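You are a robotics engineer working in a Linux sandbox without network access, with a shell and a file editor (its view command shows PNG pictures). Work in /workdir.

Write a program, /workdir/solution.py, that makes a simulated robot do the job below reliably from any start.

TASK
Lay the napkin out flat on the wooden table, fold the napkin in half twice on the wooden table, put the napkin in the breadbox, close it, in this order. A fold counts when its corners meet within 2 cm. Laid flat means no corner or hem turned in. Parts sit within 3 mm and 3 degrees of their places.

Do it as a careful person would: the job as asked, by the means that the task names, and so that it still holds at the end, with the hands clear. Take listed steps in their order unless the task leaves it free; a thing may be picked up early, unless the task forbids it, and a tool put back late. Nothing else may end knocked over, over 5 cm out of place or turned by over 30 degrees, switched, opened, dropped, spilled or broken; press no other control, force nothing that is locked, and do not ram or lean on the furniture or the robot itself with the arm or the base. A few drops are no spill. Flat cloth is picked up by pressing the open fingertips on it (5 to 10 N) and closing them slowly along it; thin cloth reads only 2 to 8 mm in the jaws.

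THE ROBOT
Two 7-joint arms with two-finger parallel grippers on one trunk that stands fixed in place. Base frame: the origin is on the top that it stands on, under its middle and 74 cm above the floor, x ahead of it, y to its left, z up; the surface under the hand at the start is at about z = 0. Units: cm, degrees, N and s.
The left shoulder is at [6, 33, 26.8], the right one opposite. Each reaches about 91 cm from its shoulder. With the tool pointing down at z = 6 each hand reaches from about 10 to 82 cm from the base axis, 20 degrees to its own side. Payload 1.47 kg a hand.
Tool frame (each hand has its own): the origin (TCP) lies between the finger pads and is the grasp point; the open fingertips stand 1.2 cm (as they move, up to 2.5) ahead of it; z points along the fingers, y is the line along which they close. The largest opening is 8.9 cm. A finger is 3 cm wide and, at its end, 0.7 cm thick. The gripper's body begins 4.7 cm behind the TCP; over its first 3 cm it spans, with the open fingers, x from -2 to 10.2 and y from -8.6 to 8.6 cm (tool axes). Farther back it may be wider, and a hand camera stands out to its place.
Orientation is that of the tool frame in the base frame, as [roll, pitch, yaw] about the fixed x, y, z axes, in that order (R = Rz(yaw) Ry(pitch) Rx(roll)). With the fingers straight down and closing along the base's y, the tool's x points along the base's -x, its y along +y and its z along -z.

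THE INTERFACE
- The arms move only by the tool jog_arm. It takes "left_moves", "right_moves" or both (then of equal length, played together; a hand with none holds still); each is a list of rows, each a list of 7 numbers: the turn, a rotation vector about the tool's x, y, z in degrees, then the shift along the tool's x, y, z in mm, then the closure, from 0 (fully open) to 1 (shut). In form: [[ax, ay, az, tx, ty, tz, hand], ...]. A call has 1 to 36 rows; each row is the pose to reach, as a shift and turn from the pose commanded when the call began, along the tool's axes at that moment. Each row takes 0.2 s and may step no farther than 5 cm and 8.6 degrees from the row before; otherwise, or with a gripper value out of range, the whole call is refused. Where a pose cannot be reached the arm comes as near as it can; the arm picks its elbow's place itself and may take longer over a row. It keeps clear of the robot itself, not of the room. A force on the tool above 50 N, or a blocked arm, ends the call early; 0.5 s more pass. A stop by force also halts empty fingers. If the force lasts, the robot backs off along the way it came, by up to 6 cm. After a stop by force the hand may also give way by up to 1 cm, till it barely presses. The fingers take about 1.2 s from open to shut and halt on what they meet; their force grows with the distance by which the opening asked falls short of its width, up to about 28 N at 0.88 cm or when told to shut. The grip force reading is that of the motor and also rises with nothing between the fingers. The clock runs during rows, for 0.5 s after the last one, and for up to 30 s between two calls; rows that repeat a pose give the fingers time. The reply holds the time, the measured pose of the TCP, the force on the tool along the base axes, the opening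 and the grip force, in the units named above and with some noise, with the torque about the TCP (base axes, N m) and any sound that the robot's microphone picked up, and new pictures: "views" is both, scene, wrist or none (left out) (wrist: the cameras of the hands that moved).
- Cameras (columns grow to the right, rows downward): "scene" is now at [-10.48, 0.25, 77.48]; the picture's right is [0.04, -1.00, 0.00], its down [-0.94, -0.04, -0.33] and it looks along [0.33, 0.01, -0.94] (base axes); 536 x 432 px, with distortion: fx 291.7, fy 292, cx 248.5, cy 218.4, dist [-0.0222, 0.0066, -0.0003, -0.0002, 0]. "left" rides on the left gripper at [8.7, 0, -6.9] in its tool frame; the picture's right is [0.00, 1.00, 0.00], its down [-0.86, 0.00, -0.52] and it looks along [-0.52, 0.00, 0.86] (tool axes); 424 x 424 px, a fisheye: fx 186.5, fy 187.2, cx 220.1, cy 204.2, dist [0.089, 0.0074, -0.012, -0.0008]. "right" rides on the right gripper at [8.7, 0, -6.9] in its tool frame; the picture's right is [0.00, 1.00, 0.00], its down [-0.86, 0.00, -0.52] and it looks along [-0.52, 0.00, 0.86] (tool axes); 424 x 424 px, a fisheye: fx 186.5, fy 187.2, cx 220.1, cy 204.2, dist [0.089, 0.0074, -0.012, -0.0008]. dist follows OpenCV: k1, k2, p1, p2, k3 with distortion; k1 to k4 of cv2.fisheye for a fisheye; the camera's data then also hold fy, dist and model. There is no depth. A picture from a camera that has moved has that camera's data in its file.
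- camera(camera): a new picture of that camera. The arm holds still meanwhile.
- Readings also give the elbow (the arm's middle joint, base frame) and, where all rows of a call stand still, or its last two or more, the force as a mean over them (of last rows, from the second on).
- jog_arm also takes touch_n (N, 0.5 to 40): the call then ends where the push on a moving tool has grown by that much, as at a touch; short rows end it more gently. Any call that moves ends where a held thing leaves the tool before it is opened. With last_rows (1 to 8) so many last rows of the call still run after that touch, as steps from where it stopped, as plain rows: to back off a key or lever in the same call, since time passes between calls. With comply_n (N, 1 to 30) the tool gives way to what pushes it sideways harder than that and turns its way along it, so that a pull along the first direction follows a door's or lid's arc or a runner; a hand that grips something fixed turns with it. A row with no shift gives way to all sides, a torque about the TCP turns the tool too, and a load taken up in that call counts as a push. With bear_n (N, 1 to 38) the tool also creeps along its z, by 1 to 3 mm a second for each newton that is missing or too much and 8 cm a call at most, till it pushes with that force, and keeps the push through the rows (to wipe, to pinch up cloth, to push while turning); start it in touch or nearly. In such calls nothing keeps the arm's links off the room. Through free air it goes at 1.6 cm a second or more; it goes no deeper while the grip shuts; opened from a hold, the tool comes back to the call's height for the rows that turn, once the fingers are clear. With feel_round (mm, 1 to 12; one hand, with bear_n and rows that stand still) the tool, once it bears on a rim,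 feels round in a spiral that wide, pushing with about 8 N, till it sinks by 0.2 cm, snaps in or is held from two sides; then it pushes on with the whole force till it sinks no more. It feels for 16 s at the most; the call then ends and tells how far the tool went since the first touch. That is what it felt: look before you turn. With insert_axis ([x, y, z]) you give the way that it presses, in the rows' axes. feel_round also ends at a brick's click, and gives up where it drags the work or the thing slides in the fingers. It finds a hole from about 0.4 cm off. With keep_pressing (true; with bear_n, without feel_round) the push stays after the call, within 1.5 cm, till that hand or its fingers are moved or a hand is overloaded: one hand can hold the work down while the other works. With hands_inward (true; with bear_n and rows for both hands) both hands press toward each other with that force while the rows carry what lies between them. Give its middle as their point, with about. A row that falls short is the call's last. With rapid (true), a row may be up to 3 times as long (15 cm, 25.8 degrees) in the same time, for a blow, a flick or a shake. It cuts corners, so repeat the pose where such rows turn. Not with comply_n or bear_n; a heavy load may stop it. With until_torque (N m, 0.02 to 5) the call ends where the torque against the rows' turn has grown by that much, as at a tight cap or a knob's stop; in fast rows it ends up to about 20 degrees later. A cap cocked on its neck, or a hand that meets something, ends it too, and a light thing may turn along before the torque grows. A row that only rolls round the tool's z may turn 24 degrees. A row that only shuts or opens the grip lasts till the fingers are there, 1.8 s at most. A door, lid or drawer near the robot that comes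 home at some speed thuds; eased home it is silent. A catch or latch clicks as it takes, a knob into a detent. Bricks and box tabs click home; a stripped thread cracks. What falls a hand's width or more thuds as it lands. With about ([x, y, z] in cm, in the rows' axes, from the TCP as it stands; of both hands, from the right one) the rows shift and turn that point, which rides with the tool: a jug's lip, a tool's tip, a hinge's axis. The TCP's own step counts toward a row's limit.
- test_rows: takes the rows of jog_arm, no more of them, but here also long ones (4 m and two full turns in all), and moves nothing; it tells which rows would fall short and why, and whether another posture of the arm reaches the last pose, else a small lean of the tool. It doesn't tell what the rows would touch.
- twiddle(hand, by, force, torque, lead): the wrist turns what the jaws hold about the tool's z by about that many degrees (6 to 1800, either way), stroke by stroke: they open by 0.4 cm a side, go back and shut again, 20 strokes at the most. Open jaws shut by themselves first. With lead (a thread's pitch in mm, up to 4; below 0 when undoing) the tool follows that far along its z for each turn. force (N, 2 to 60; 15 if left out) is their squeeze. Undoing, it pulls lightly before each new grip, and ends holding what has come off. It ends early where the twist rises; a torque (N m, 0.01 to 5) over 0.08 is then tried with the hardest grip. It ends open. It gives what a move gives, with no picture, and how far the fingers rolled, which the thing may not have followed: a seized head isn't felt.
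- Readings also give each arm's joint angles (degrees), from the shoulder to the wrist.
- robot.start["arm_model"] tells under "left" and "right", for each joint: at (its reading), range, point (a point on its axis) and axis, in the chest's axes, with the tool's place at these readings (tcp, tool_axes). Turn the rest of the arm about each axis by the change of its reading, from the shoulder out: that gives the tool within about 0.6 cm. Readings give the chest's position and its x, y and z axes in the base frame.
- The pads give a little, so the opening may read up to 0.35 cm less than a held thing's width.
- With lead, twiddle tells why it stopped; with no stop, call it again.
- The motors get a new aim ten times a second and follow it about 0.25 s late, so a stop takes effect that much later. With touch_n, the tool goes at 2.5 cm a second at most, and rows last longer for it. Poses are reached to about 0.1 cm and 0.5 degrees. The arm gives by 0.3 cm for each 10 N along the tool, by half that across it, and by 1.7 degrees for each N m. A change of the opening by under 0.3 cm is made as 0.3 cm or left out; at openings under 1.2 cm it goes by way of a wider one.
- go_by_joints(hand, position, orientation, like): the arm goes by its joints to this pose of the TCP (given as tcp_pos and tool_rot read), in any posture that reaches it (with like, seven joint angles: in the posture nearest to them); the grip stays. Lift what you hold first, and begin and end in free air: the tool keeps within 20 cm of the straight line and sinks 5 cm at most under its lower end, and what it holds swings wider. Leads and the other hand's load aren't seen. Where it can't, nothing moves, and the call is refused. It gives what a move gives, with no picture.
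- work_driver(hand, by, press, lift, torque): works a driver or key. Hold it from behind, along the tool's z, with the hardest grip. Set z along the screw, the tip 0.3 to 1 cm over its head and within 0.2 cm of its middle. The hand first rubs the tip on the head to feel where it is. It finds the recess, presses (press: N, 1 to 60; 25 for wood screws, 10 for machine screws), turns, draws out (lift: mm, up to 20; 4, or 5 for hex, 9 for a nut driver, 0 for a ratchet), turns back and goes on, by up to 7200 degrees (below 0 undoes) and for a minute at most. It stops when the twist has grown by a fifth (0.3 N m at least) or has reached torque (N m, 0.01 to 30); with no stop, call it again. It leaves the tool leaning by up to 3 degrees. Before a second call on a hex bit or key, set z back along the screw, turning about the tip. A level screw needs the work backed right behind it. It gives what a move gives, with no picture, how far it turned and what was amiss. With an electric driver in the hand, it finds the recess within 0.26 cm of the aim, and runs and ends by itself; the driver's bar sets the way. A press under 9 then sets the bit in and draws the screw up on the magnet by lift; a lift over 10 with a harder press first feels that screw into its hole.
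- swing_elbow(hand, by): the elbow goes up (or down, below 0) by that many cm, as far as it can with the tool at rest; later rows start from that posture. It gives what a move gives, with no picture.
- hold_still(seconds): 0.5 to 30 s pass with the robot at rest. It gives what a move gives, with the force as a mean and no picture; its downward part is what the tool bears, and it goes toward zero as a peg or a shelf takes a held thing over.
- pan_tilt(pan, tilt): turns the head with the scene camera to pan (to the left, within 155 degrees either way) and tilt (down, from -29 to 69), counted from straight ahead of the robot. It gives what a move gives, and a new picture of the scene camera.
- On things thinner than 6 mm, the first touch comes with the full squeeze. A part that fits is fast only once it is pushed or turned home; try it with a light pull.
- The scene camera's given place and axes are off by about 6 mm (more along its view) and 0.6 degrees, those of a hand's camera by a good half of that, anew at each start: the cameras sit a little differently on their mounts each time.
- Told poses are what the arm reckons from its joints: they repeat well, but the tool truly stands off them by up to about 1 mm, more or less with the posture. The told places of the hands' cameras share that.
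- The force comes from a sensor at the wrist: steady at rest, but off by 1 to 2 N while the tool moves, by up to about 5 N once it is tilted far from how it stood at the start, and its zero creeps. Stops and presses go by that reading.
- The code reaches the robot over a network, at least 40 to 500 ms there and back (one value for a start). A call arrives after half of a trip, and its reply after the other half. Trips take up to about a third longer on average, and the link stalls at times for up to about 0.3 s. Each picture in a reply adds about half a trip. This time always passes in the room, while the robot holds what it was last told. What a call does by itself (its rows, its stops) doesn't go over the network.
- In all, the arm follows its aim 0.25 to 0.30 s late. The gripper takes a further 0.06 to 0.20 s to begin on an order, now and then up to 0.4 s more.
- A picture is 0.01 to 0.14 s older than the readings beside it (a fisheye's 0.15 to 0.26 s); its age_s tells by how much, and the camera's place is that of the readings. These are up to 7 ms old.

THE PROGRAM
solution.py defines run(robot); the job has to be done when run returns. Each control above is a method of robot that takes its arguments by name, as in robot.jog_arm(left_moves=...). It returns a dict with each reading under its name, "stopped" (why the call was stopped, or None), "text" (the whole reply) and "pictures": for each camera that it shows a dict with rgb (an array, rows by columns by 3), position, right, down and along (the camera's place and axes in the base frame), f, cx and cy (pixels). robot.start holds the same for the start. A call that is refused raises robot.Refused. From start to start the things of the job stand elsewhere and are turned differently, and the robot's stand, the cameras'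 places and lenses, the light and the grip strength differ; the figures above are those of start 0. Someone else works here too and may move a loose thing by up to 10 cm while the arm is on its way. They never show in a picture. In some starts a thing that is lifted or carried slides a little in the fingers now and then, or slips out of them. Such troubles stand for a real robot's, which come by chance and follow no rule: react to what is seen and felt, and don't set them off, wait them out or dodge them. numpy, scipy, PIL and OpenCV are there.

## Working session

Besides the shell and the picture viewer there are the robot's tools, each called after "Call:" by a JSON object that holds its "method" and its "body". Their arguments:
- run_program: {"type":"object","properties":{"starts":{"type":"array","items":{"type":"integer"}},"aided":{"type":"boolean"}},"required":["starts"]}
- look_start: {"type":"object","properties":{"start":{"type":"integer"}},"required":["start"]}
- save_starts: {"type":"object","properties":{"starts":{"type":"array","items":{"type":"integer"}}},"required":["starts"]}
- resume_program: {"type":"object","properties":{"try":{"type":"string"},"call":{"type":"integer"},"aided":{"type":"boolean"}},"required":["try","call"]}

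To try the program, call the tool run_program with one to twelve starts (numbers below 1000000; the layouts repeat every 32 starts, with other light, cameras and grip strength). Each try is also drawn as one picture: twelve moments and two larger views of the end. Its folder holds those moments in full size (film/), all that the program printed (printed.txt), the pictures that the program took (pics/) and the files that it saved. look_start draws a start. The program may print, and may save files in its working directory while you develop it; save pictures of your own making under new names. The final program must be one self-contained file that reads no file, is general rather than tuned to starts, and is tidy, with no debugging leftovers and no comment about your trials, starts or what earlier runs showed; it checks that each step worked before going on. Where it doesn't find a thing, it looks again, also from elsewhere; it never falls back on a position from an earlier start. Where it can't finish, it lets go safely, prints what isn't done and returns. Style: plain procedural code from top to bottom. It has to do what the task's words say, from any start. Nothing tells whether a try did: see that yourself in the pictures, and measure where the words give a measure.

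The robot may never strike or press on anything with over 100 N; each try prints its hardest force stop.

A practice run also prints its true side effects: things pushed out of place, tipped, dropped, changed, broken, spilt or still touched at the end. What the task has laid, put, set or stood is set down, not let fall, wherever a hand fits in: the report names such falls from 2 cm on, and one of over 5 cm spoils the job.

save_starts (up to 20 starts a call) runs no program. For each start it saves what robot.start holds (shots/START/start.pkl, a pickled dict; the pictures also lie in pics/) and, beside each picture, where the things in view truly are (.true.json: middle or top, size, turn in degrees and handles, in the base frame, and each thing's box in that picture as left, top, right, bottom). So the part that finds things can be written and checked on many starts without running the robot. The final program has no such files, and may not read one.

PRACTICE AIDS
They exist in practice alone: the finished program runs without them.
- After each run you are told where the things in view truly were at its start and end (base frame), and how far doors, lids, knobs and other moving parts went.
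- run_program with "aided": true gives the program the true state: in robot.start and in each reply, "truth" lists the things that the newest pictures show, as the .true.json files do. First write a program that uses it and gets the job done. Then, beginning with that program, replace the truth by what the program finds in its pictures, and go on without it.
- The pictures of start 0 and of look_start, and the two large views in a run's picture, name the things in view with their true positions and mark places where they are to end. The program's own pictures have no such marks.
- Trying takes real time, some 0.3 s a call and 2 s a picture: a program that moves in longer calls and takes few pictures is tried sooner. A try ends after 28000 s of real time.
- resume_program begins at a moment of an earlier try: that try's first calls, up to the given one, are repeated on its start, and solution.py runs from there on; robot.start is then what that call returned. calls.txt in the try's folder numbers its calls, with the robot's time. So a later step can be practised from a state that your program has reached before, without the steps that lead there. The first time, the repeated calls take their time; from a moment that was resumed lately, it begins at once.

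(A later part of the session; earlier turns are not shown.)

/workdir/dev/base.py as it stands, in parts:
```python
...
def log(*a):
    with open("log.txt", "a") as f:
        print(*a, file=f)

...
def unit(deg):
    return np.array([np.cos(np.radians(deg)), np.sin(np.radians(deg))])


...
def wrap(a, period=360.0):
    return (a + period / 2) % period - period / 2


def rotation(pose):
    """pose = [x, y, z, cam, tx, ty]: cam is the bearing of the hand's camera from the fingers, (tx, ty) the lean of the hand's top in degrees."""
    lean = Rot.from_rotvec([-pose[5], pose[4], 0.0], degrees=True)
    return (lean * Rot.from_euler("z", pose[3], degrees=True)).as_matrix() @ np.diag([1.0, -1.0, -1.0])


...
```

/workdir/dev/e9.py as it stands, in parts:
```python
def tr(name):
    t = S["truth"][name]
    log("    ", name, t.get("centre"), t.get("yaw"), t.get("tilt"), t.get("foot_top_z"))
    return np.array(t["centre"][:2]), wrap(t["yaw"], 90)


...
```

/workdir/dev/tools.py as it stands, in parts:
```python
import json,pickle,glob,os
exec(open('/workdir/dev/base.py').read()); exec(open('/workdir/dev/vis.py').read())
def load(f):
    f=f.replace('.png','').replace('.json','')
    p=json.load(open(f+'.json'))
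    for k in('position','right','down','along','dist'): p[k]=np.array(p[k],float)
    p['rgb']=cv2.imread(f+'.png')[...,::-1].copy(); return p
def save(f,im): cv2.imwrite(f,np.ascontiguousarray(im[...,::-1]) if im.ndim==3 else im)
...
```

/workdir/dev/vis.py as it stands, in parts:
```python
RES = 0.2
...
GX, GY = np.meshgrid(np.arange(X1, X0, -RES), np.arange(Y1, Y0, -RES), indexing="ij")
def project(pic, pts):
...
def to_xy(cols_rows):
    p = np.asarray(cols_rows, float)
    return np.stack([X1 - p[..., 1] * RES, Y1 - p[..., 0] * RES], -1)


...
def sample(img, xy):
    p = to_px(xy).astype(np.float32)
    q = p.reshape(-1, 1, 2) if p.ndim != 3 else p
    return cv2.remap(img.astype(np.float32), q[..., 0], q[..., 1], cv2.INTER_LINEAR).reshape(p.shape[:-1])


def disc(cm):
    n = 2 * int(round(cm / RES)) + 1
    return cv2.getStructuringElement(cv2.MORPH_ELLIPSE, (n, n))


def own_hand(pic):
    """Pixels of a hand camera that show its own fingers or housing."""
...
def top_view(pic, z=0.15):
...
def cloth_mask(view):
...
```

View /tmp/a.png

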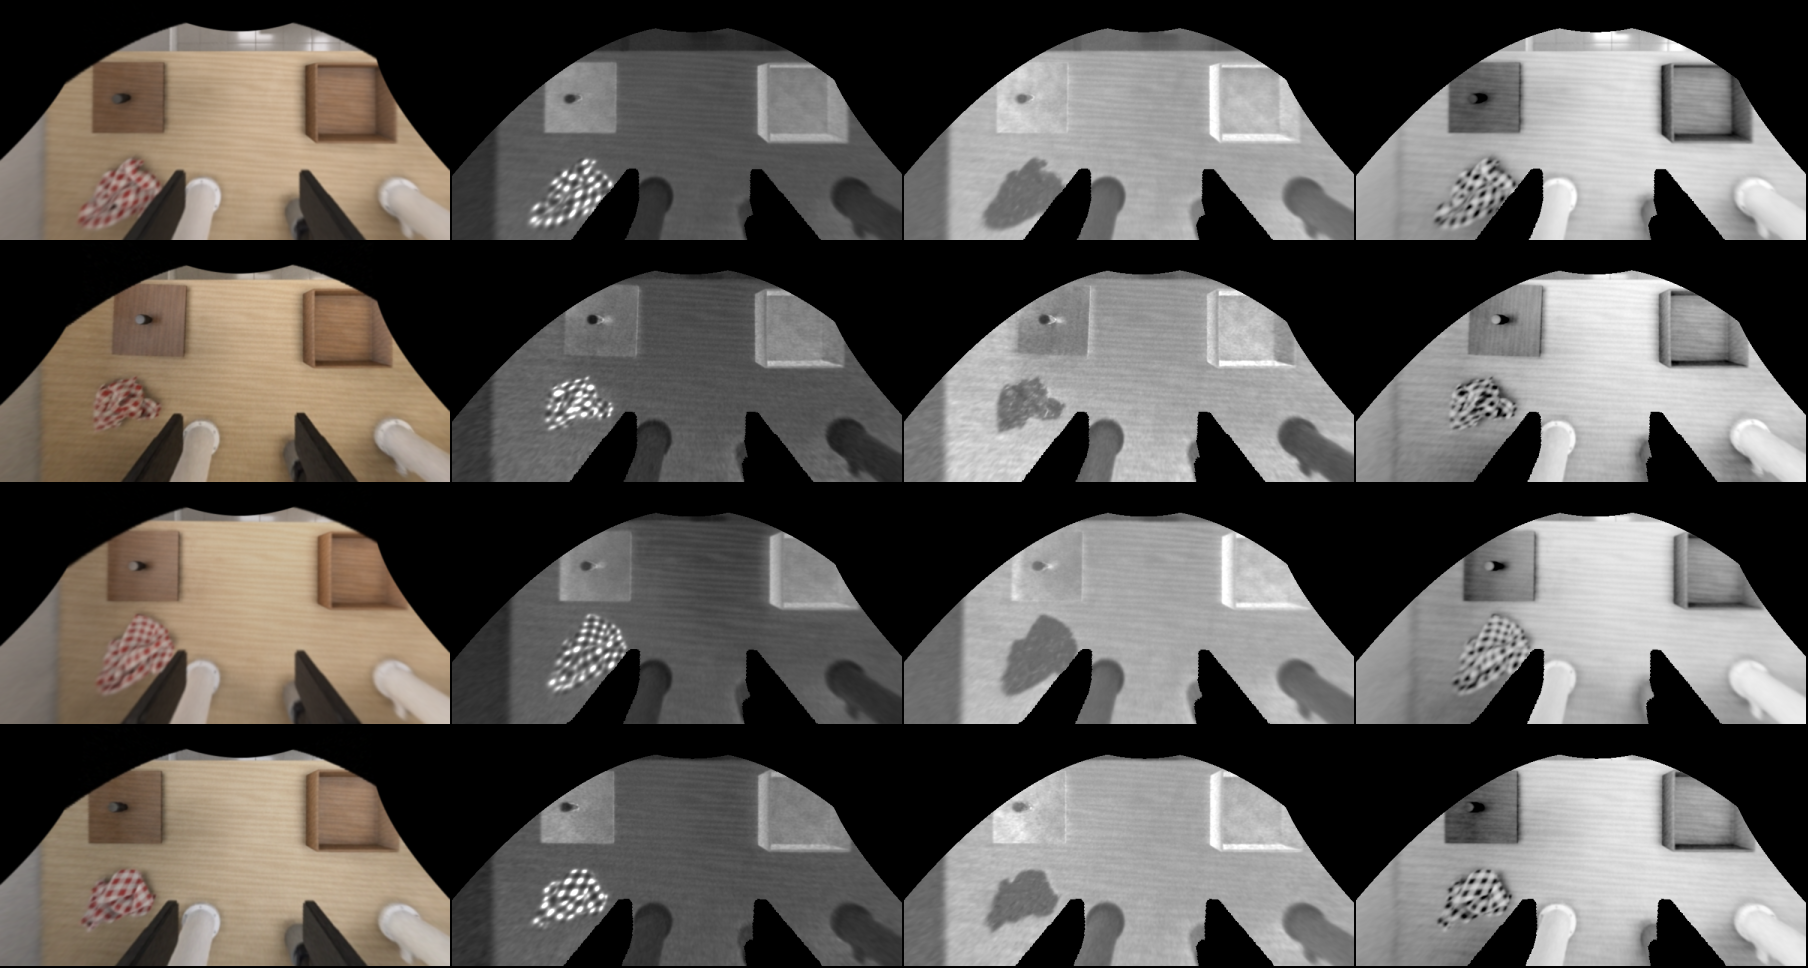

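```bash
cd /workdir/dev; cat > vbox.py <<'EOF'


SIDE, RIM, PLATE, KNOB = 24.0, 5.0, 1.2, 3.0


def brown_mask(view):
    cloth = cv2.dilate(cloth_mask(view), disc(0.4)) > 0
    brown = view["ok"] & ~cloth & (view["red"] > 0.035) & (view["red"] - 0.2 * view["light"] > 0.13) & (view["light"] < -0.1)
    return brown.astype(np.float32), view["ok"] & ~cloth


def find_squares(view, top, near=None):
    """Best place of a brown square block of this height, as (score, centre, yaw); the view is one of the table's plane."""
    brown, seen = brown_mask(view)
    tone = np.where(seen, np.clip(4 * view["red"], -0.2, 0.7) - 0.5 * np.clip(view["light"], -0.8, 0.1), np.nan)
    eye = view["eye"]
    along = np.linspace(-11, 11, 12)

    def score(centres, yaw):
        total = 0
        for k in range(4):
            n, t = unit(yaw + 90 * k), unit(yaw + 90 * k + 90)
            p = centres[:, None] + n * SIDE / 2 + along[:, None] * t
            z = np.where((eye[:2] - centres) @ n > SIDE / 2, 0, top)[:, None, None]
            p = eye[:2] + (p - eye[:2]) * eye[2] / (eye[2] - z)
            inner, outer = sample(tone, p - 0.7 * n), sample(tone, p + 0.7 * n)
            total = total + np.nan_to_num(np.clip(inner - np.maximum(outer, 0), -0.3, 0.6), nan=0.1).mean(1) / 4
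        return total

    best = (0.0, near, 0.0)
    for reach, step, turns in ((8, 0.8, np.arange(-45, 45, 5.0)), (1, 0.2, np.arange(-4, 4.1, 1))):
        grid = best[1] + np.stack(np.meshgrid(*[np.arange(-reach, reach + 0.01, step)] * 2), -1).reshape(-1, 2)
        for yaw in best[2] + turns:
            s = score(grid, yaw)
            if s.max() > best[0]:
                best = (float(s.max()), grid[s.argmax()], float(yaw))
    return best


def find_knob(view, near=None, reach=14):
    """The grey spot with brown wood all round it, as (score, place)."""
    def ring(img, inner, outer):
        kernel = disc(outer).astype(np.float32)
        if inner:
            m = int(round((outer - inner) / RES))
            kernel[m:-m, m:-m] -= disc(inner)
        return cv2.filter2D(img.astype(np.float32), -1, kernel / kernel.sum())
    brown, seen = brown_mask(view)
    grey = np.where(view["ok"], np.clip(-(view["red"] + 0.5 * view["yellow"]) * 5 + 0.2, 0, 1), 0)
    around = ring(brown, 2.6, 6.0) / (ring(view["ok"], 2.6, 6.0) + 0.05)
    score = ring(grey, 0, 1.6) * np.clip((around - 0.45) / 0.3, 0, 1)
    if near is not None:
        score = score * (np.hypot(GX - near[0], GY - near[1]) < reach)
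    i = np.unravel_index(score.argmax(), score.shape)
    w = grey * (np.hypot(GX - GX[i], GY - GY[i]) < 2.4) + 1e-12
    return float(score[i]), np.array([(GX * w).sum(), (GY * w).sum()]) / w.sum()


def brown_blobs(view):
    mask = cv2.morphologyEx(brown_mask(view)[0].astype(np.uint8), cv2.MORPH_OPEN, disc(1.5))
    n, _, stats, mids = cv2.connectedComponentsWithStats(mask)
    return [to_xy(mids[i]) for i in range(1, n) if stats[i, 4] * RES**2 > 150]


def far_edge(view, y0, y1):
    cols = (GY[0] > y0) & (GY[0] < y1)
    level = np.where(view["ok"] & (cloth_mask(view) == 0), view["yellow"] + view["red"], np.nan)[:, cols]
    drop = np.nan_to_num(np.clip(np.roll(level, -4, 0) - np.roll(level, 4, 0), -0.4, 0.4)).mean(1) * (GX[:, 0] > 40)
    w = np.maximum(drop - 0.6 * drop.max(), 0) * (np.abs(GX[:, 0] - GX[drop.argmax(), 0]) < 2)
    return float(w @ GX[:, 0] / (w.sum() + 1e-9)) if drop.max() > 0.08 else None


def fit_square(pic, centre, yaw, z):
    """Fits a square's top to its edges in the picture: x, y, yaw, height and the slopes along x and y, or None."""
    logs = np.log(cv2.GaussianBlur(pic["rgb"].astype(np.float32), (0, 0), 0.7) + 2)
    tone = 3 * (logs[..., 0] - logs[..., 1]) - logs[..., 1]
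    tone[cv2.dilate(own_hand(pic), np.ones((3, 3), np.uint8)) > 0] = np.nan
    eye = np.array(pic["position"])
    fit = np.array([*centre, yaw, z, 0.0, 0.0])
    for reach in (2.4, 1.2, 0.6, 0.5):
        d = np.linspace(-reach, reach, 49)
        rows, gaps, sides = [], [], []
        for k in range(4):
            n, t = unit(fit[2] + 90 * k), unit(fit[2] + 90 * k + 90)
            for s in np.linspace(-10.5, 10.5, 22):
                p = n * (SIDE / 2 + d[:, None, None]) + t * (s + np.linspace(-0.4, 0.4, 5)[:, None])
                u, v, ok = project(pic, np.dstack([p + fit[:2], fit[3] + p @ np.radians(fit[4:])]))
                line = np.where(ok, cv2.remap(tone, u.astype(np.float32), v.astype(np.float32), cv2.INTER_LINEAR), np.nan).mean(1)
                fall = np.nan_to_num(line[:-4] - line[4:], nan=-1.0)
                j = np.flatnonzero(fall >= 0.7 * fall.max())[-1] if fall.max() > 0 else 0
                while j > 0 and fall[j - 1] > fall[j]:
                    j -= 1
                lo, hi = max(j - 5, 0), min(j + 6, len(fall))
                if not 2 < j < len(fall) - 3 or fall[lo:hi].min() <= -1 or line[lo] - line[hi + 3] < 0.2:
                    continue
                w = np.maximum(fall[lo:hi] - 0.5 * fall[j], 0)
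                p = n * SIDE / 2 + t * s
                lever = n @ (p + fit[:2] - eye[:2]) / (eye[2] - fit[3])
                weight = 1 / (1 + max(lever, 0.5) ** 2)
                rows.append(weight * np.array([*n, -np.radians(s), lever, *(lever * np.radians(p))]))
                gaps.append(weight * (w @ d[2:-2][lo:hi]) / w.sum())
                sides.append(k)
        if np.sum(np.bincount(sides, minlength=4) >= 5) < 3:
            return None
        rows, gaps, w = np.array(rows), np.array(gaps), np.ones(len(gaps))
        prior = np.diag([0, 0, 0, 0.05, 0.015, 0.015]) * (reach / 0.5) ** 2
        for _ in range(6):
            step = np.linalg.lstsq(np.vstack([rows * w[:, None], prior]), np.r_[gaps * w, prior @ (np.r_[fit[:3], z, 0, 0] - fit)], rcond=None)[0]
            miss = np.abs(gaps - rows @ step)
            w = 1 / np.sqrt(1 + (miss / (2 * np.median(miss) + 0.005)) ** 2)
        fit = fit + step
    return fit if np.median(miss) < 0.05 else None
EOF
sed -i "s#exec(open('/workdir/dev/vis.py').read())#exec(open('/workdir/dev/vis.py').read()); exec(open('/workdir/dev/vbox.py').read())#" tools.py
cat > /tmp/v3.py <<'EOF'
exec(open('/workdir/dev/tools.py').read())
for s in (0,1,4,5,7,9,13,16,22,25,28,29):
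    L=lambda tag,i=0: pickle.load(open(sorted(glob.glob(f'/workdir/runs/013_start{s}/k*_{tag}.pkl'))[i],'rb'))
    d=L('zone'); t0=time.time(); v=top_view(d['pic'],0); tr=d['truth']
    ks,kp=find_knob(v)
    out=[]
    for b in brown_blobs(v):
        islid=np.linalg.norm(b-kp)<14
        sc,c,yaw=find_squares(v,PLATE if islid else RIM,b)
        t=tr['breadbox lid' if islid else 'breadbox']
        out.append(f"{'lid' if islid else 'box'} {sc:.2f} {(c-t['centre'][:2]).round(1)} {wrap(yaw-t['yaw'],90):.1f}")
    print(s,'knob',round(ks,2),(kp-tr['breadbox lid']['centre'][:2]).round(1),out,'edge',round(far_edge(v,5,35)-tr['wooden table']['top'][0]-39,2),round(time.time()-t0,1))
    for tag in ('box0','lid0','at','grip','carry','closed'):
        try: d=L(tag)
        except IndexError: continue
        t=d['truth']['breadbox' if 'box' in tag else 'breadbox lid']
        z=5 if 'box' in tag else t['centre'][2]-0.9
        ref=np.array([*t['centre'][:2],wrap(t['yaw'],90),z,0,0])
        t0=time.time()
        f=fit_square(d['pic'],ref[:2]+[0.6,-0.5],ref[2]+2,z+0.2)
        k=''
        if tag in('lid0','closed'):
            ks,kp=find_knob(top_view(d['pic'],z+3),ref[:2]); k=f'knob {ks:.2f} {(kp-ref[:2]).round(2)}'
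        print('    ',tag,None if f is None else (f-ref).round(2),'tilt',t['tilt'],k,round(time.time()-t0,2))
EOF
python /tmp/v3.py
```

```text
0 knob 0.82 [-0.3  4.1] ['lid 0.47 [ 0.2 -0.4] 0.0', 'box 0.46 [0.2 0. ] 0.0'] edge 1.12 0.2
     box0 [ 0.29 -0.13 -0.07 -0.24 -0.51 -0.54] tilt 0  0.04
     lid0 [ 0.27 -0.12 -0.06 -0.19 -0.47 -0.35] tilt 0 knob 0.76 [ 0.44 -0.2 ] 0.12
     at [ 0.4  -0.04 -0.08 -0.11 -0.33 -0.4 ] tilt 0  0.03
     grip [ 0.39 -0.04 -0.08 -0.14 -0.38 -0.66] tilt 0  0.03
     carry [ 0.36 -0.25  0.2  -0.16 -0.24  0.23] tilt 0  0.03
     closed [ 0.35 -0.24 -0.25 -0.16  0.95 -0.1 ] tilt 2 knob 0.77 [ 0.4  -0.21] 0.11
1 knob 0.4 [-0.2  4.8] ['box 0.38 [0.  0.3] 1.0'] edge 0.97 0.2
     box0 [ 0.14 -0.27 -0.23 -0.5  -1.43  0.35] tilt 0  0.03
     lid0 [-0.08 -0.02 -0.24 -0.25  0.41  0.2 ] tilt 0 knob 0.74 [0.08 0.  ] 0.12
     at [-0.22 -0.09 -0.27 -0.31  0.04  0.11] tilt 0  0.04
     grip [-0.11  0.11 -0.32 -0.22  0.25 -0.17] tilt 0  0.04
     carry [-0.14  0.22 -0.1  -0.21  0.12 -0.52] tilt 0  0.03
     closed [-0.13  0.14 -0.24 -0.24  0.32 -0.28] tilt 0 knob 0.66 [0.06 0.13] 0.09
4 knob 0.98 [-0.   4.2] ['lid 0.43 [ 0.4 -0.2] 1.0', 'box 0.41 [1.  0.8] 0.0'] edge 1.46 0.2
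     box0 [ 0.62  0.01  0.05 -0.75 -0.85  0.09] tilt 0  0.03
     lid0 [ 0.45  0.16  0.78 -0.61  0.39  0.01] tilt 0 knob 0.79 [0.63 0.18] 0.12
     at [ 0.33  0.21  0.77 -0.58  0.52 -0.01] tilt 0  0.03
     grip [ 0.44  0.3  -0.32 -0.61  0.47 -0.47] tilt 0  0.03
     carry None tilt 1  0.02
     closed [ 0.44  0.11  0.25 -0.65  0.27 -0.03] tilt 0 knob 0.79 [0.6  0.15] 0.12
5 knob 0.91 [-0.1  4.8] ['box 0.39 [0.5 0.2] 0.0', 'lid 0.38 [ 0.3 -0.3] 0.0'] edge 1.26 0.2
     box0 [ 0.33 -0.22 -0.28 -0.51 -1.66 -0.12] tilt 0  0.03
     lid0 [ 0.2   0.04 -0.32 -0.32  0.07  0.28] tilt 0 knob 0.78 [0.35 0.09] 0.12
     at [ 0.08  0.08 -0.42 -0.35  0.1  -0.08] tilt 0  0.03
     grip [ 0.16  0.21 -0.48 -0.31  0.15 -0.58] tilt 0  0.03
     carry None tilt 11  0.02
     closed [ 0.07 -2.22  0.48  0.26  1.97 -4.32] tilt 11 knob 0.03 [  1.05 -10.94] 0.11
7 knob 0.05 [ 13.1 -72.5] ['box 0.39 [-0.  -0.2] 1.0', 'box 0.27 [ 3.1 79.7] -1.0'] edge 0.79 0.2
     box0 [ 0.12 -0.49 -0.04 -0.43 -1.85 -0.06] tilt 0  0.04
     lid0 [-0.12 -0.2   0.3  -0.18 -0.15 -0.3 ] tilt 0 knob 0.75 [ 0.02 -0.21] 0.11
     at [-0.14 -0.23  0.34 -0.19 -0.3  -0.25] tilt 0  0.03
     grip [-0.07 -0.11  0.19 -0.14 -0.27 -0.42] tilt 0  0.03
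     carry [-0.01 -0.24  0.39 -0.2  -0.19  0.11] tilt 0  0.03
     closed None tilt 0 knob 0.00 [-19.6  -2.5] 0.09
9 knob 0.72 [0.5 3.6] ['lid 0.39 [ 0.6 -0.5] -1.0', 'box 0.35 [0.4 0.8] -1.0'] edge 0.89 0.2
     box0 [ 0.42 -0.22 -0.86 -0.97 -2.41  0.38] tilt 0  0.03
     lid0 [ 0.3  -0.01 -0.48 -0.72 -0.31 -0.09] tilt 0 knob 0.64 [ 0.58 -0.12] 0.11
     at [ 0.34 -0.06 -0.4  -0.63 -0.25  0.18] tilt 0  0.03
     grip [ 0.32 -0.06 -0.39 -0.67 -0.28 -0.04] tilt 0  0.03
     carry None tilt 1  0.02
     closed [ 0.2  -0.01 -0.62 -0.74  1.25  0.28] tilt 2 knob 0.63 [ 0.44 -0.05] 0.11
13 knob 0.82 [0.8 5.3] ['lid 0.40 [0.4 0.5] 0.0', 'box 0.37 [ 0.3 -0.9] 0.0'] edge 1.57 0.2
     box0 [ 0.54 -0.07 -0.08  0.42  0.18 -0.07] tilt 0  0.04
     lid0 [ 0.62 -0.03 -0.15  0.47  0.37 -0.47] tilt 0 knob 0.83 [ 0.55 -0.13] 0.11
     at [ 0.07 -0.09 -0.11  0.44  0.41 -0.26] tilt 0  0.03
     grip [ 0.6  -0.09 -0.19  0.52  0.29 -0.07] tilt 0  0.03
     carry None tilt 0  0.01
     closed None tilt 0 knob 0.00 [-26.1 -38.7] 0.09
16 knob 0.15 [-41.3  12.5] ['box 0.42 [ 0.2 -0.7] 0.0', 'lid 0.09 [-45.6  13.6] 27.0'] edge 2.14 0.2
     box0 [ 0.77 -0.1  -0.09  0.59 -0.81 -0.13] tilt 0  0.03
     lid0 [ 0.71  0.22 -0.3   0.79  0.03 -0.5 ] tilt 0 knob 0.86 [0.58 0.24] 0.11
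     at None tilt 0  0.01
     grip None tilt 0  0.01
     carry None tilt 0  0.01
     closed [ 0.72  0.18 -0.22  0.79  1.9  -0.25] tilt 2 knob 0.83 [0.56 0.3 ] 0.11
22 knob 0.12 [-2.5  3.6] ['box 0.44 [0.5 0.2] 1.0'] edge 1.58 0.2
     box0 [ 0.54 -0.05 -0.09  0.1  -1.08 -0.06] tilt 0  0.03
     lid0 [0.43 0.12 0.34 0.25 0.42 0.11] tilt 0 knob 0.83 [0.42 0.15] 0.11
     at [ 0.26  0.09  0.28  0.2   0.39 -0.1 ] tilt 0  0.03
     grip [0.31 0.02 0.33 0.27 0.4  0.11] tilt 0  0.03
     carry [ 0.35 -0.07  0.07  0.23  0.75  0.14] tilt 1  0.03
     closed [ 0.43  0.04 -0.11  0.21  1.98  0.14] tilt 2 knob 0.79 [0.38 0.05] 0.09
25 knob 0.96 [-0.1  4.5] ['box 0.35 [0.1 1.1] -1.0', 'lid 0.38 [-0.1  0. ] 0.0'] edge 0.65 0.2
     box0 [-0.06  0.21 -0.48 -0.76 -1.6   0.31] tilt 0  0.03
     lid0 [-0.27  0.36 -0.19 -0.54  0.19  0.39] tilt 0 knob 0.78 [-0.03  0.39] 0.11
     at [-0.34  0.36 -0.24 -0.52  0.09  0.2 ] tilt 0  0.03
     grip [-0.29  0.33 -0.21 -0.53  0.14  0.4 ] tilt 0  0.03
     carry [-0.19  0.38 -0.28 -0.5   0.04 -0.18] tilt 0  0.03
     closed None tilt 0 knob 0.00 [-20.2 -28. ] 0.06
28 knob 0.99 [0.1 4.4] ['box 0.39 [0.3 1. ] 0.0', 'lid 0.35 [-0.2  0.2] -1.0', 'box 0.13 [-42.5  81.3] 1.0'] edge 0.83 0.3
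     box0 [ 0.18  0.1  -0.18 -0.51 -2.04  0.32] tilt 0  0.03
     lid0 [ 0.08  0.31 -0.04 -0.27 -0.19  0.1 ] tilt 0 knob 0.82 [0.18 0.33] 0.11
     at [ 0.06  0.24  0.03 -0.23 -0.08  0.3 ] tilt 0  0.03
     grip [ 0.08  0.29 -0.04 -0.24 -0.07  0.  ] tilt 0  0.03
     carry None tilt 1  0.02
     closed [ 0.05  0.28 -0.   -0.28  1.31  0.13] tilt 2 knob 0.77 [0.12 0.33] 0.09
29 knob 0.1 [ 12.6 -62.8] ['box 0.38 [0.4 1.1] 1.0'] edge 0.68 0.2
     box0 [-0.04  0.34  0.06 -0.93 -1.57  0.01] tilt 0  0.03
     lid0 [-0.19  0.44  0.33 -0.75  0.14  0.23] tilt 0 knob 0.75 [0.09 0.51] 0.11
     at None tilt 0  0.02
     grip None tilt 0  0.02
     carry None tilt 0  0.02
     closed [-0.16  0.51  0.29 -0.75  1.43 -0.13] tilt 2 knob 0.70 [0.05 0.52] 0.09
```

```bash
cd /workdir/dev; cat > /tmp/v4.py <<'EOF'
exec(open('/workdir/dev/tools.py').read())
ims=[]
for s in (0,9,16,29):
    d=pickle.load(open(sorted(glob.glob(f'/workdir/runs/013_start{s}/k*_box0.pkl'))[0],'rb'))
    pic=d['pic']; q=d['hands']['left']; R=rotation(q)
    im=cv2.resize((255*(pic['rgb'][210:340,60:380]/255)**0.55).astype(np.uint8),None,fx=3,fy=3,interpolation=cv2.INTER_CUBIC)
    pts=[(x,sy*y,z) for x in(-1.5,1.5) for y in (4.44,5.14) for z in (1.2,-2) for sy in (1,-1)]
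    u,v,ok=project(pic,q[:3]+np.array(pts)@R.T)
    for a,b in zip(u,v): cv2.circle(im,(int((a-60+.5)*3),int((b-210+.5)*3)),2,(255,0,0),-1)
    ims.append(im)
    print(R.T@(pic['position']-q[:3]),R.T@pic['along'],pic['f'],pic['cx'],pic['cy'])
for s in (0,3):
    st=pickle.load(open(f'/workdir/shots/{s}/start.pkl','rb'))
    ims.append(cv2.resize((255*(st['pictures']['right']['rgb'][210:340,60:380]/255)**0.55).astype(np.uint8),None,fx=3,fy=3,interpolation=cv2.INTER_CUBIC))
save('/tmp/a.png',grid(ims,2))
EOF
python /tmp/v4.py
```

```text
[ 8.76010883 -0.06666623 -6.84989408] [-0.51749799 -0.0001099   0.85560149] 186.5 220.1 204.2
[ 8.78617903 -0.00266685 -6.85072631] [-0.51681677 -0.00080142  0.85610915] 186.5 220.1 204.2
[ 8.57009167  0.03306943 -6.86006817] [-0.51760357 -0.00010331  0.85560148] 186.5 220.1 204.2
[ 8.6201614  -0.08495512 -6.89      ] [-0.51619974 -0.00060094  0.8565    ] 186.5 220.1 204.2
```

View /tmp/a.png

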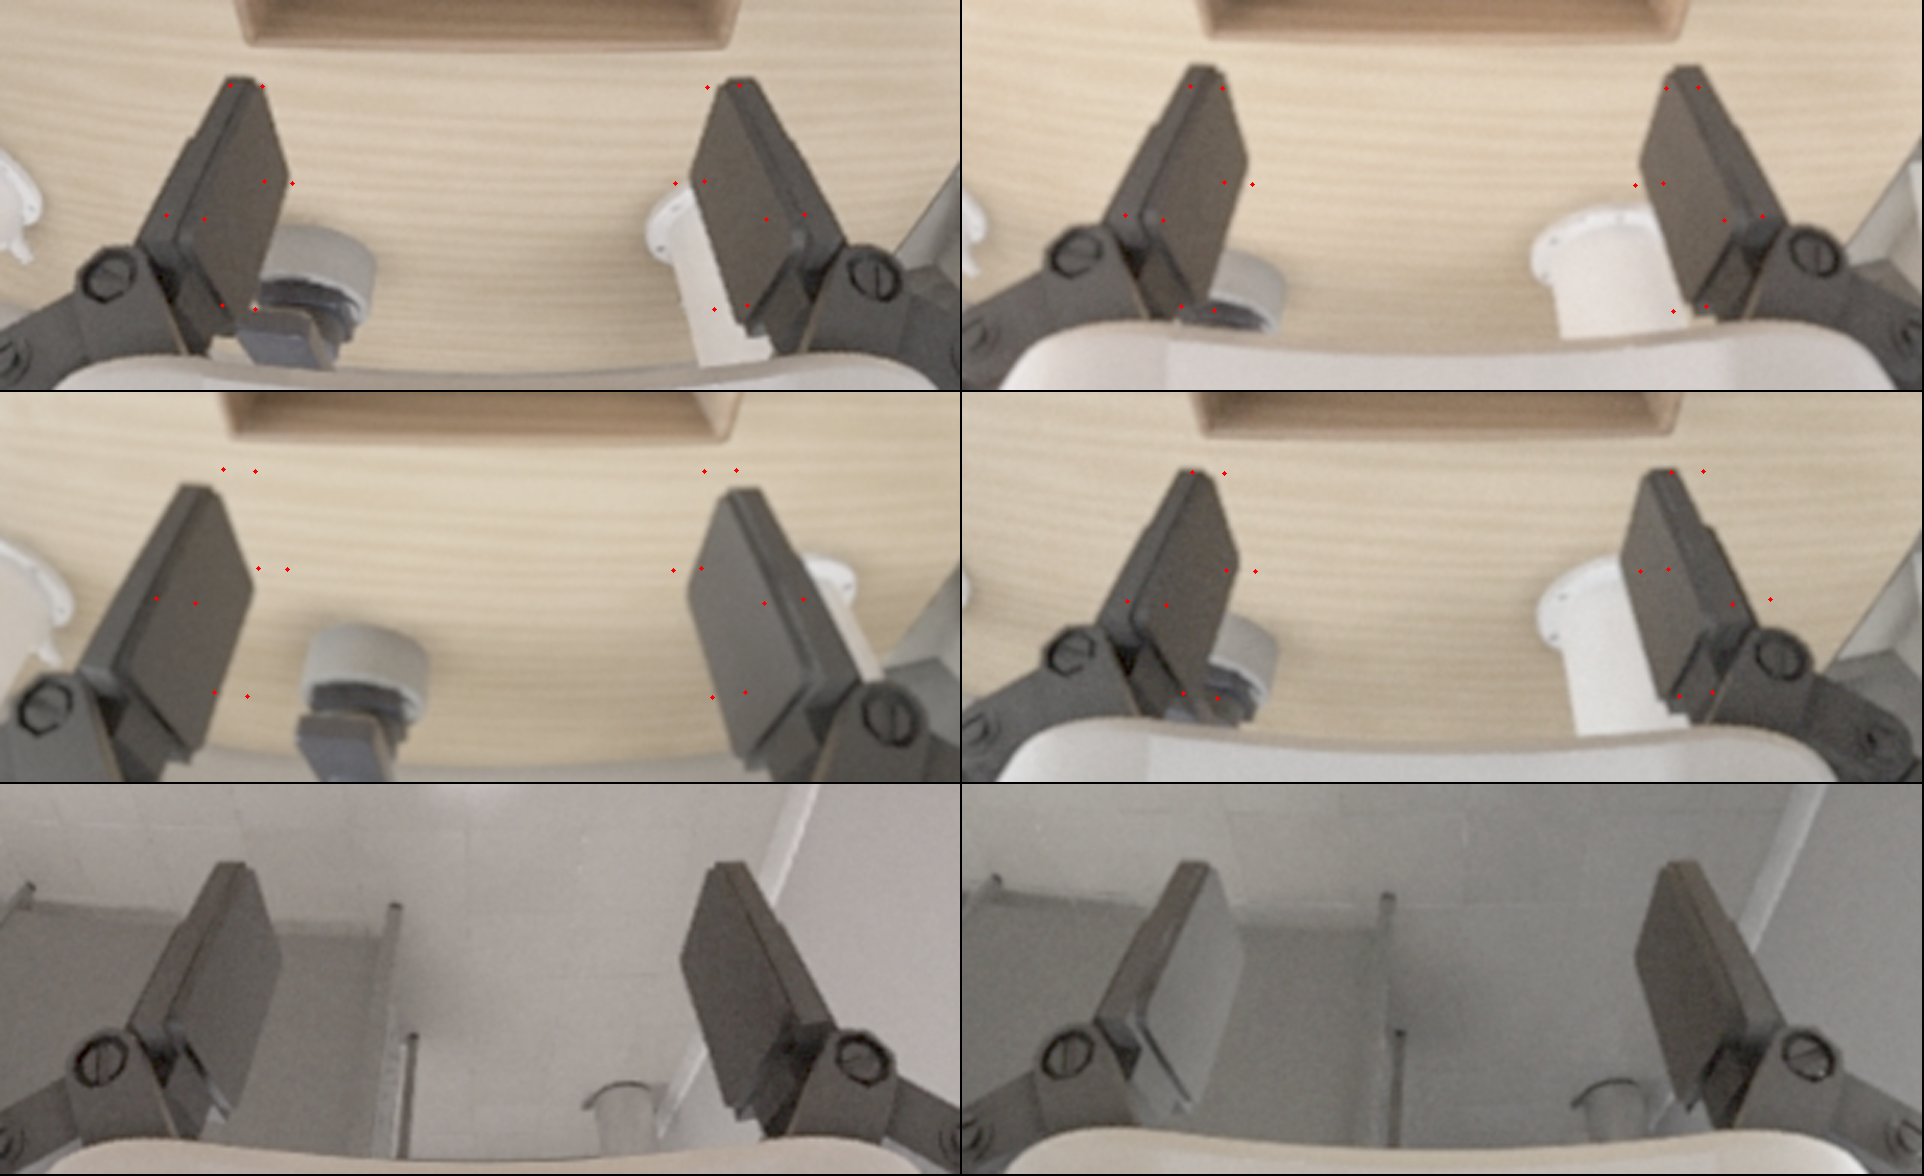

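```bash
cd /workdir/dev; cat >> vbox.py <<'EOF'


def mount_error(pic):
    """How far a hand camera truly sits from its told place (right, down, along), from the outlines of its own open fingertips."""
    edges = [((x, 4.44, 1.2), (0, -0.7, 0.7)) for x in np.linspace(-1.1, 1.0, 8)]
    edges += [((1.5, y, 1.2), (0.7, 0, 0.7)) for y in np.linspace(4.65, 4.95, 8)]
    edges += [((1.5, 5.14, z), (0.4, 0.9, 0)) for z in np.linspace(0.2, 0.9, 8)]
    at, out = (np.vstack([a, a * [1, -1, 1]]) for a in np.array(edges).transpose(1, 0, 2))
    tool = np.array([[0, 1, 0], [-0.856, 0, -0.517], [-0.517, 0, 0.856]])
    lens = {**pic, "position": np.zeros(3), "right": np.eye(3)[0], "down": np.eye(3)[1], "along": np.eye(3)[2]}
    grey = np.minimum(pic["rgb"].max(2), np.percentile(pic["rgb"].max(2)[230:270, 180:260], 30)).astype(np.float32)
    best = np.zeros(3)
    for reach, gap, blur in ((1.4, 0.2, 1.5), (0.3, 0.1, 1.0), (0.08, 0.1, 1.0)):
        img = cv2.GaussianBlur(grey, (0, 0), blur)
        grid = best + np.stack(np.meshgrid(*[np.linspace(-reach, reach, 15)] * 3), -1).reshape(-1, 3)
        score = 0
        for side in (1, -1):
            u, v, _ = project(lens, (at + side * gap * out - [8.7, 0, -6.9]) @ tool.T - grid[:, None])
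            score = score + side * cv2.remap(img, u.astype(np.float32), v.astype(np.float32), cv2.INTER_LINEAR).mean(1)
        best = grid[score.argmax()]
    return best - MOUNT_BIAS, score.max() / grey.max()


MOUNT_BIAS = np.zeros(3)


def corrected(pic, error):
    return {**pic, "position": np.array(pic["position"]) + error @ np.array([pic["right"], pic["down"], pic["along"]])}
EOF
cat > /tmp/v5.py <<'EOF'
exec(open('/workdir/dev/tools.py').read())
E=[]
for s in (0,1,4,5,7,9,13,16,22,25,28,29):
    L=lambda tag,i=0: pickle.load(open(sorted(glob.glob(f'/workdir/runs/013_start{s}/k*_{tag}.pkl'))[i],'rb'))
    e,q=mount_error(L('zone')['pic']); e2,q2=mount_error(L('box0')['pic']); e3,q3=mount_error(L('box90')['pic'])
    print(s,e.round(2),round(q,2),e2.round(2),round(q2,2),e3.round(2),round(q3,2))
    row=[]
    for tag in ('lid0','lid90','lid-90','box0','box90','box-90'):
        d=L(tag)
        t=d['truth']['breadbox' if 'box' in tag else 'breadbox lid']
        z=5 if 'box' in tag else t['centre'][2]-0.9
        ref=np.array([*t['centre'][:2],wrap(t['yaw'],90),z,0,0])
        f=fit_square(corrected(d['pic'],e),ref[:2]+[0.6,-0.5],ref[2]+2,z+0.2)
        r=np.full(6,np.nan) if f is None else f-ref
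        c=float(tag[3:]); M=np.array([unit(c),unit(c+90)]); r[:2]=M@r[:2]; r[4:]=M@r[4:]
        row.append(r)
    print('     ',row[0].round(2),row[3].round(2))
    E.append(row)
E=np.array(E); print(np.nanmean(E,0).round(2)); print(np.nanstd(E,0).round(2))
EOF
python /tmp/v5.py
```

```text
0 [-0.19  0.19  0.41] 0.55 [-0.19  0.19  0.41] 0.6 [-0.19  0.19  0.41] 0.54
      [-0.11  0.07 -0.06 -0.45 -0.46 -0.43] [-0.09  0.06 -0.06 -0.5  -0.45 -0.55]
1 [ 0.05 -0.04  0.26] 0.48 [ 0.04 -0.05  0.24] 0.52 [ 0.04 -0.05  0.24] 0.42
      [-0.18 -0.07 -0.27 -0.5   0.41  0.23] [ 0.03 -0.34 -0.19 -0.73 -1.48  0.3 ]
4 [0.04 0.45 0.09] 0.55 [0.04 0.45 0.09] 0.62 [0.04 0.45 0.09] 0.53
      [ 0.01  0.12  0.76 -0.44  0.49 -0.05] [ 0.19 -0.04  0.02 -0.6  -0.91  0.17]
5 [0.06 0.07 0.17] 0.51 [0.07 0.07 0.18] 0.56 [0.07 0.07 0.19] 0.49
      [ 0.05 -0.03 -0.31 -0.42  0.06  0.3 ] [ 0.14 -0.24 -0.22 -0.59 -1.29 -0.16]
7 [-0.16  0.01  0.35] 0.53 [-0.16  0.02  0.36] 0.55 [-0.16  0.01  0.35] 0.46
      [-0.31 -0.06  0.3  -0.48 -0.16 -0.2 ] [-0.07 -0.34 -0.02 -0.72 -1.79 -0.05]
9 [-0.02  0.36  0.04] 0.51 [-0.02  0.37  0.03] 0.53 [-0.01  0.38  0.04] 0.44
      [-0.03  0.02 -0.5  -0.58 -0.3  -0.13] [ 0.07 -0.18 -0.82 -0.81 -2.19  0.37]
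13 [-0.11  0.1   1.16] 0.54 [-0.11  0.1   1.17] 0.64 [-0.1   0.11  1.14] 0.5
      [-0.07  0.09 -0.14 -0.48  0.39 -0.47] [-0.13  0.04 -0.09 -0.53  0.11 -0.07]
16 [0.24 0.04 1.42] 0.47 [0.24 0.05 1.43] 0.57 [0.23 0.05 1.43] 0.46
      [-0.06 -0.04 -0.26 -0.42  0.11 -0.39] [ 0.01 -0.33 -0.11 -0.6  -0.9  -0.09]
22 [ 0.04 -0.05  0.78] 0.55 [ 0.05 -0.05  0.78] 0.58 [ 0.05 -0.05  0.78] 0.5
      [ 0.08  0.07  0.35 -0.44  0.39  0.14] [ 0.22 -0.08 -0.21 -0.61 -1.42 -0.22]
25 [ 0.21 -0.06 -0.13] 0.46 [ 0.21 -0.06 -0.13] 0.55 [ 0.21 -0.06 -0.13] 0.46
      [-0.14  0.15 -0.2  -0.47  0.17  0.37] [ 0.02  0.03 -0.41 -0.64 -1.22  0.28]
28 [0.1  0.09 0.24] 0.58 [0.1  0.09 0.23] 0.63 [0.1  0.09 0.23] 0.52
      [-0.12  0.21 -0.03 -0.43 -0.18  0.08] [-0.03  0.03 -0.17 -0.67 -1.91  0.23]
29 [ 0.35  0.09 -0.3 ] 0.5 [ 0.35  0.07 -0.29] 0.54 [ 0.35  0.1  -0.28] 0.49
      [-0.12  0.09  0.33 -0.45  0.18  0.27] [ 0.05 -0.01  0.03 -0.63 -1.65  0.02]
[[-0.08  0.05 -0.   -0.46  0.09 -0.02]
 [-0.02  0.01 -0.01 -0.46 -0.15  0.18]
 [-0.08  0.05 -0.   -0.46  0.04 -0.12]
 [ 0.04 -0.12 -0.19 -0.64 -1.26  0.02]
 [-0.32  0.08 -0.16 -0.5   0.04 -0.11]
 [-0.07  0.03  0.08 -0.57  0.74 -0.17]]
[[0.1  0.09 0.35 0.04 0.3  0.29]
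 [0.1  0.1  0.34 0.05 0.34 0.25]
 [0.1  0.09 0.34 0.04 0.31 0.26]
 [0.1  0.15 0.22 0.08 0.62 0.25]
 [0.29 0.19 0.1  0.04 0.35 0.89]
 [0.11 0.1  0.23 0.05 0.53 0.2 ]]
```

```bash
cd /workdir/dev; sed -i 's/^MOUNT_BIAS = .*/MOUNT_BIAS = np.array([0.02, -0.19, 0.42])/' vbox.py; cat > /tmp/v6.py <<'EOF'
exec(open('/workdir/dev/tools.py').read())
ims=[]
for s in (0,9,28):
    L=lambda tag,i=0: pickle.load(open(sorted(glob.glob(f'/workdir/runs/013_start{s}/k*_{tag}.pkl'))[i],'rb'))
    e,q=mount_error(L('zone')['pic'])
    d=L('box0'); pic=corrected(d['pic'],e); c=np.array(d['truth']['breadbox']['centre'][:2])
    g=np.arange(15,-15,-0.05); X,Y=np.meshgrid(g,g,indexing='ij')
    u,v,ok=project(pic,np.dstack([X+c[0],Y+c[1],X*0+5]))
    im=cv2.remap(pic['rgb'],u.astype(np.float32),v.astype(np.float32),cv2.INTER_LINEAR)
    l=np.log(im.astype(np.float32)+2)
    for name,sl in (('far',l[20:110,200:400].mean(1)),('near',l[::-1][20:110,200:400].mean(1)),('left',l[200:400,20:110].mean(0)),('right',l[:,::-1][200:400,20:110].mean(0))):
        print(s,name,'red',((sl[:,0]-sl[:,1]-(sl[0,0]-sl[0,1]))[20:70:4]).round(2),'\n        light',(sl[:,1]-sl[0,1])[20:70:4].round(2))
    for k in (60,540): im[k,::8]=im[::8,k]=(0,0,255)
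    ims.append(im)
save('/tmp/a.png',grid(ims,3))
EOF
python /tmp/v6.py
```

```text
0 far red [-0.   -0.   -0.   -0.    0.    0.02  0.11  0.1   0.13  0.21  0.22  0.22  0.23] 
        light [-0.01 -0.04 -0.05 -0.07 -0.08 -0.14 -0.41 -0.37 -0.52 -0.82 -0.92 -0.94 -1.01]
0 near red [-0.   -0.   -0.    0.01  0.03  0.07  0.09  0.1   0.14  0.19  0.2   0.19  0.19] 
        light [-0.03 -0.03 -0.04 -0.06 -0.14 -0.29 -0.33 -0.36 -0.51 -0.73 -0.78 -0.75 -0.76]
0 left red [0.   0.   0.   0.   0.01 0.05 0.11 0.12 0.16 0.21 0.22 0.22 0.22] 
        light [-0.03 -0.04 -0.06 -0.07 -0.08 -0.22 -0.41 -0.46 -0.62 -0.8  -0.86 -0.89 -0.93]
0 right red [-0.    0.   -0.   -0.    0.01  0.06  0.1   0.1   0.13  0.17  0.18  0.18  0.19] 
        light [-0.03 -0.05 -0.06 -0.06 -0.07 -0.25 -0.36 -0.31 -0.42 -0.59 -0.67 -0.69 -0.74]
9 far red [0.   0.01 0.02 0.02 0.03 0.05 0.13 0.16 0.17 0.23 0.28 0.28 0.29] 
        light [-0.01 -0.03 -0.04 -0.06 -0.07 -0.12 -0.34 -0.37 -0.45 -0.71 -0.9  -0.92 -0.98]
9 near red [0.   0.   0.01 0.01 0.03 0.06 0.09 0.11 0.14 0.18 0.21 0.21 0.2 ] 
        light [-0.01 -0.01 -0.02 -0.04 -0.09 -0.18 -0.26 -0.3  -0.39 -0.57 -0.7  -0.7  -0.69]
9 left red [0.01 0.01 0.02 0.02 0.03 0.06 0.1  0.13 0.18 0.23 0.24 0.24 0.25] 
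        light [-0.02 -0.03 -0.04 -0.05 -0.07 -0.16 -0.3  -0.49 -0.75 -1.   -1.09 -1.14 -1.19]
9 right red [ 0.   -0.   -0.   -0.    0.    0.03  0.08  0.1   0.11  0.14  0.17  0.18  0.19] 
        light [-0.07 -0.08 -0.1  -0.11 -0.12 -0.19 -0.3  -0.23 -0.18 -0.24 -0.33 -0.36 -0.38]
28 far red [-0.01 -0.    0.    0.    0.01  0.01  0.1   0.12  0.11  0.17  0.23  0.22  0.22] 
        light [-0.   -0.03 -0.05 -0.07 -0.08 -0.09 -0.43 -0.41 -0.39 -0.64 -0.86 -0.87 -0.89]
28 near red [-0.01 -0.   -0.    0.    0.05  0.1   0.1   0.12  0.18  0.22  0.21  0.19  0.2 ] 
        light [ 0.01  0.01 -0.01 -0.01 -0.2  -0.34 -0.29 -0.42 -0.69 -0.88 -0.87 -0.82 -0.88]
28 left red [-0.   -0.    0.    0.    0.03  0.07  0.13  0.2   0.27  0.26  0.27  0.27  0.28] 
        light [-0.04 -0.05 -0.06 -0.06 -0.17 -0.33 -0.56 -0.84 -1.06 -1.08 -1.12 -1.15 -1.2 ]
28 right red [0.   0.01 0.01 0.01 0.   0.01 0.06 0.1  0.07 0.07 0.1  0.12 0.12] 
        light [-0.03 -0.05 -0.07 -0.08 -0.09 -0.08 -0.28 -0.34 -0.2  -0.2  -0.35 -0.4  -0.42]
```

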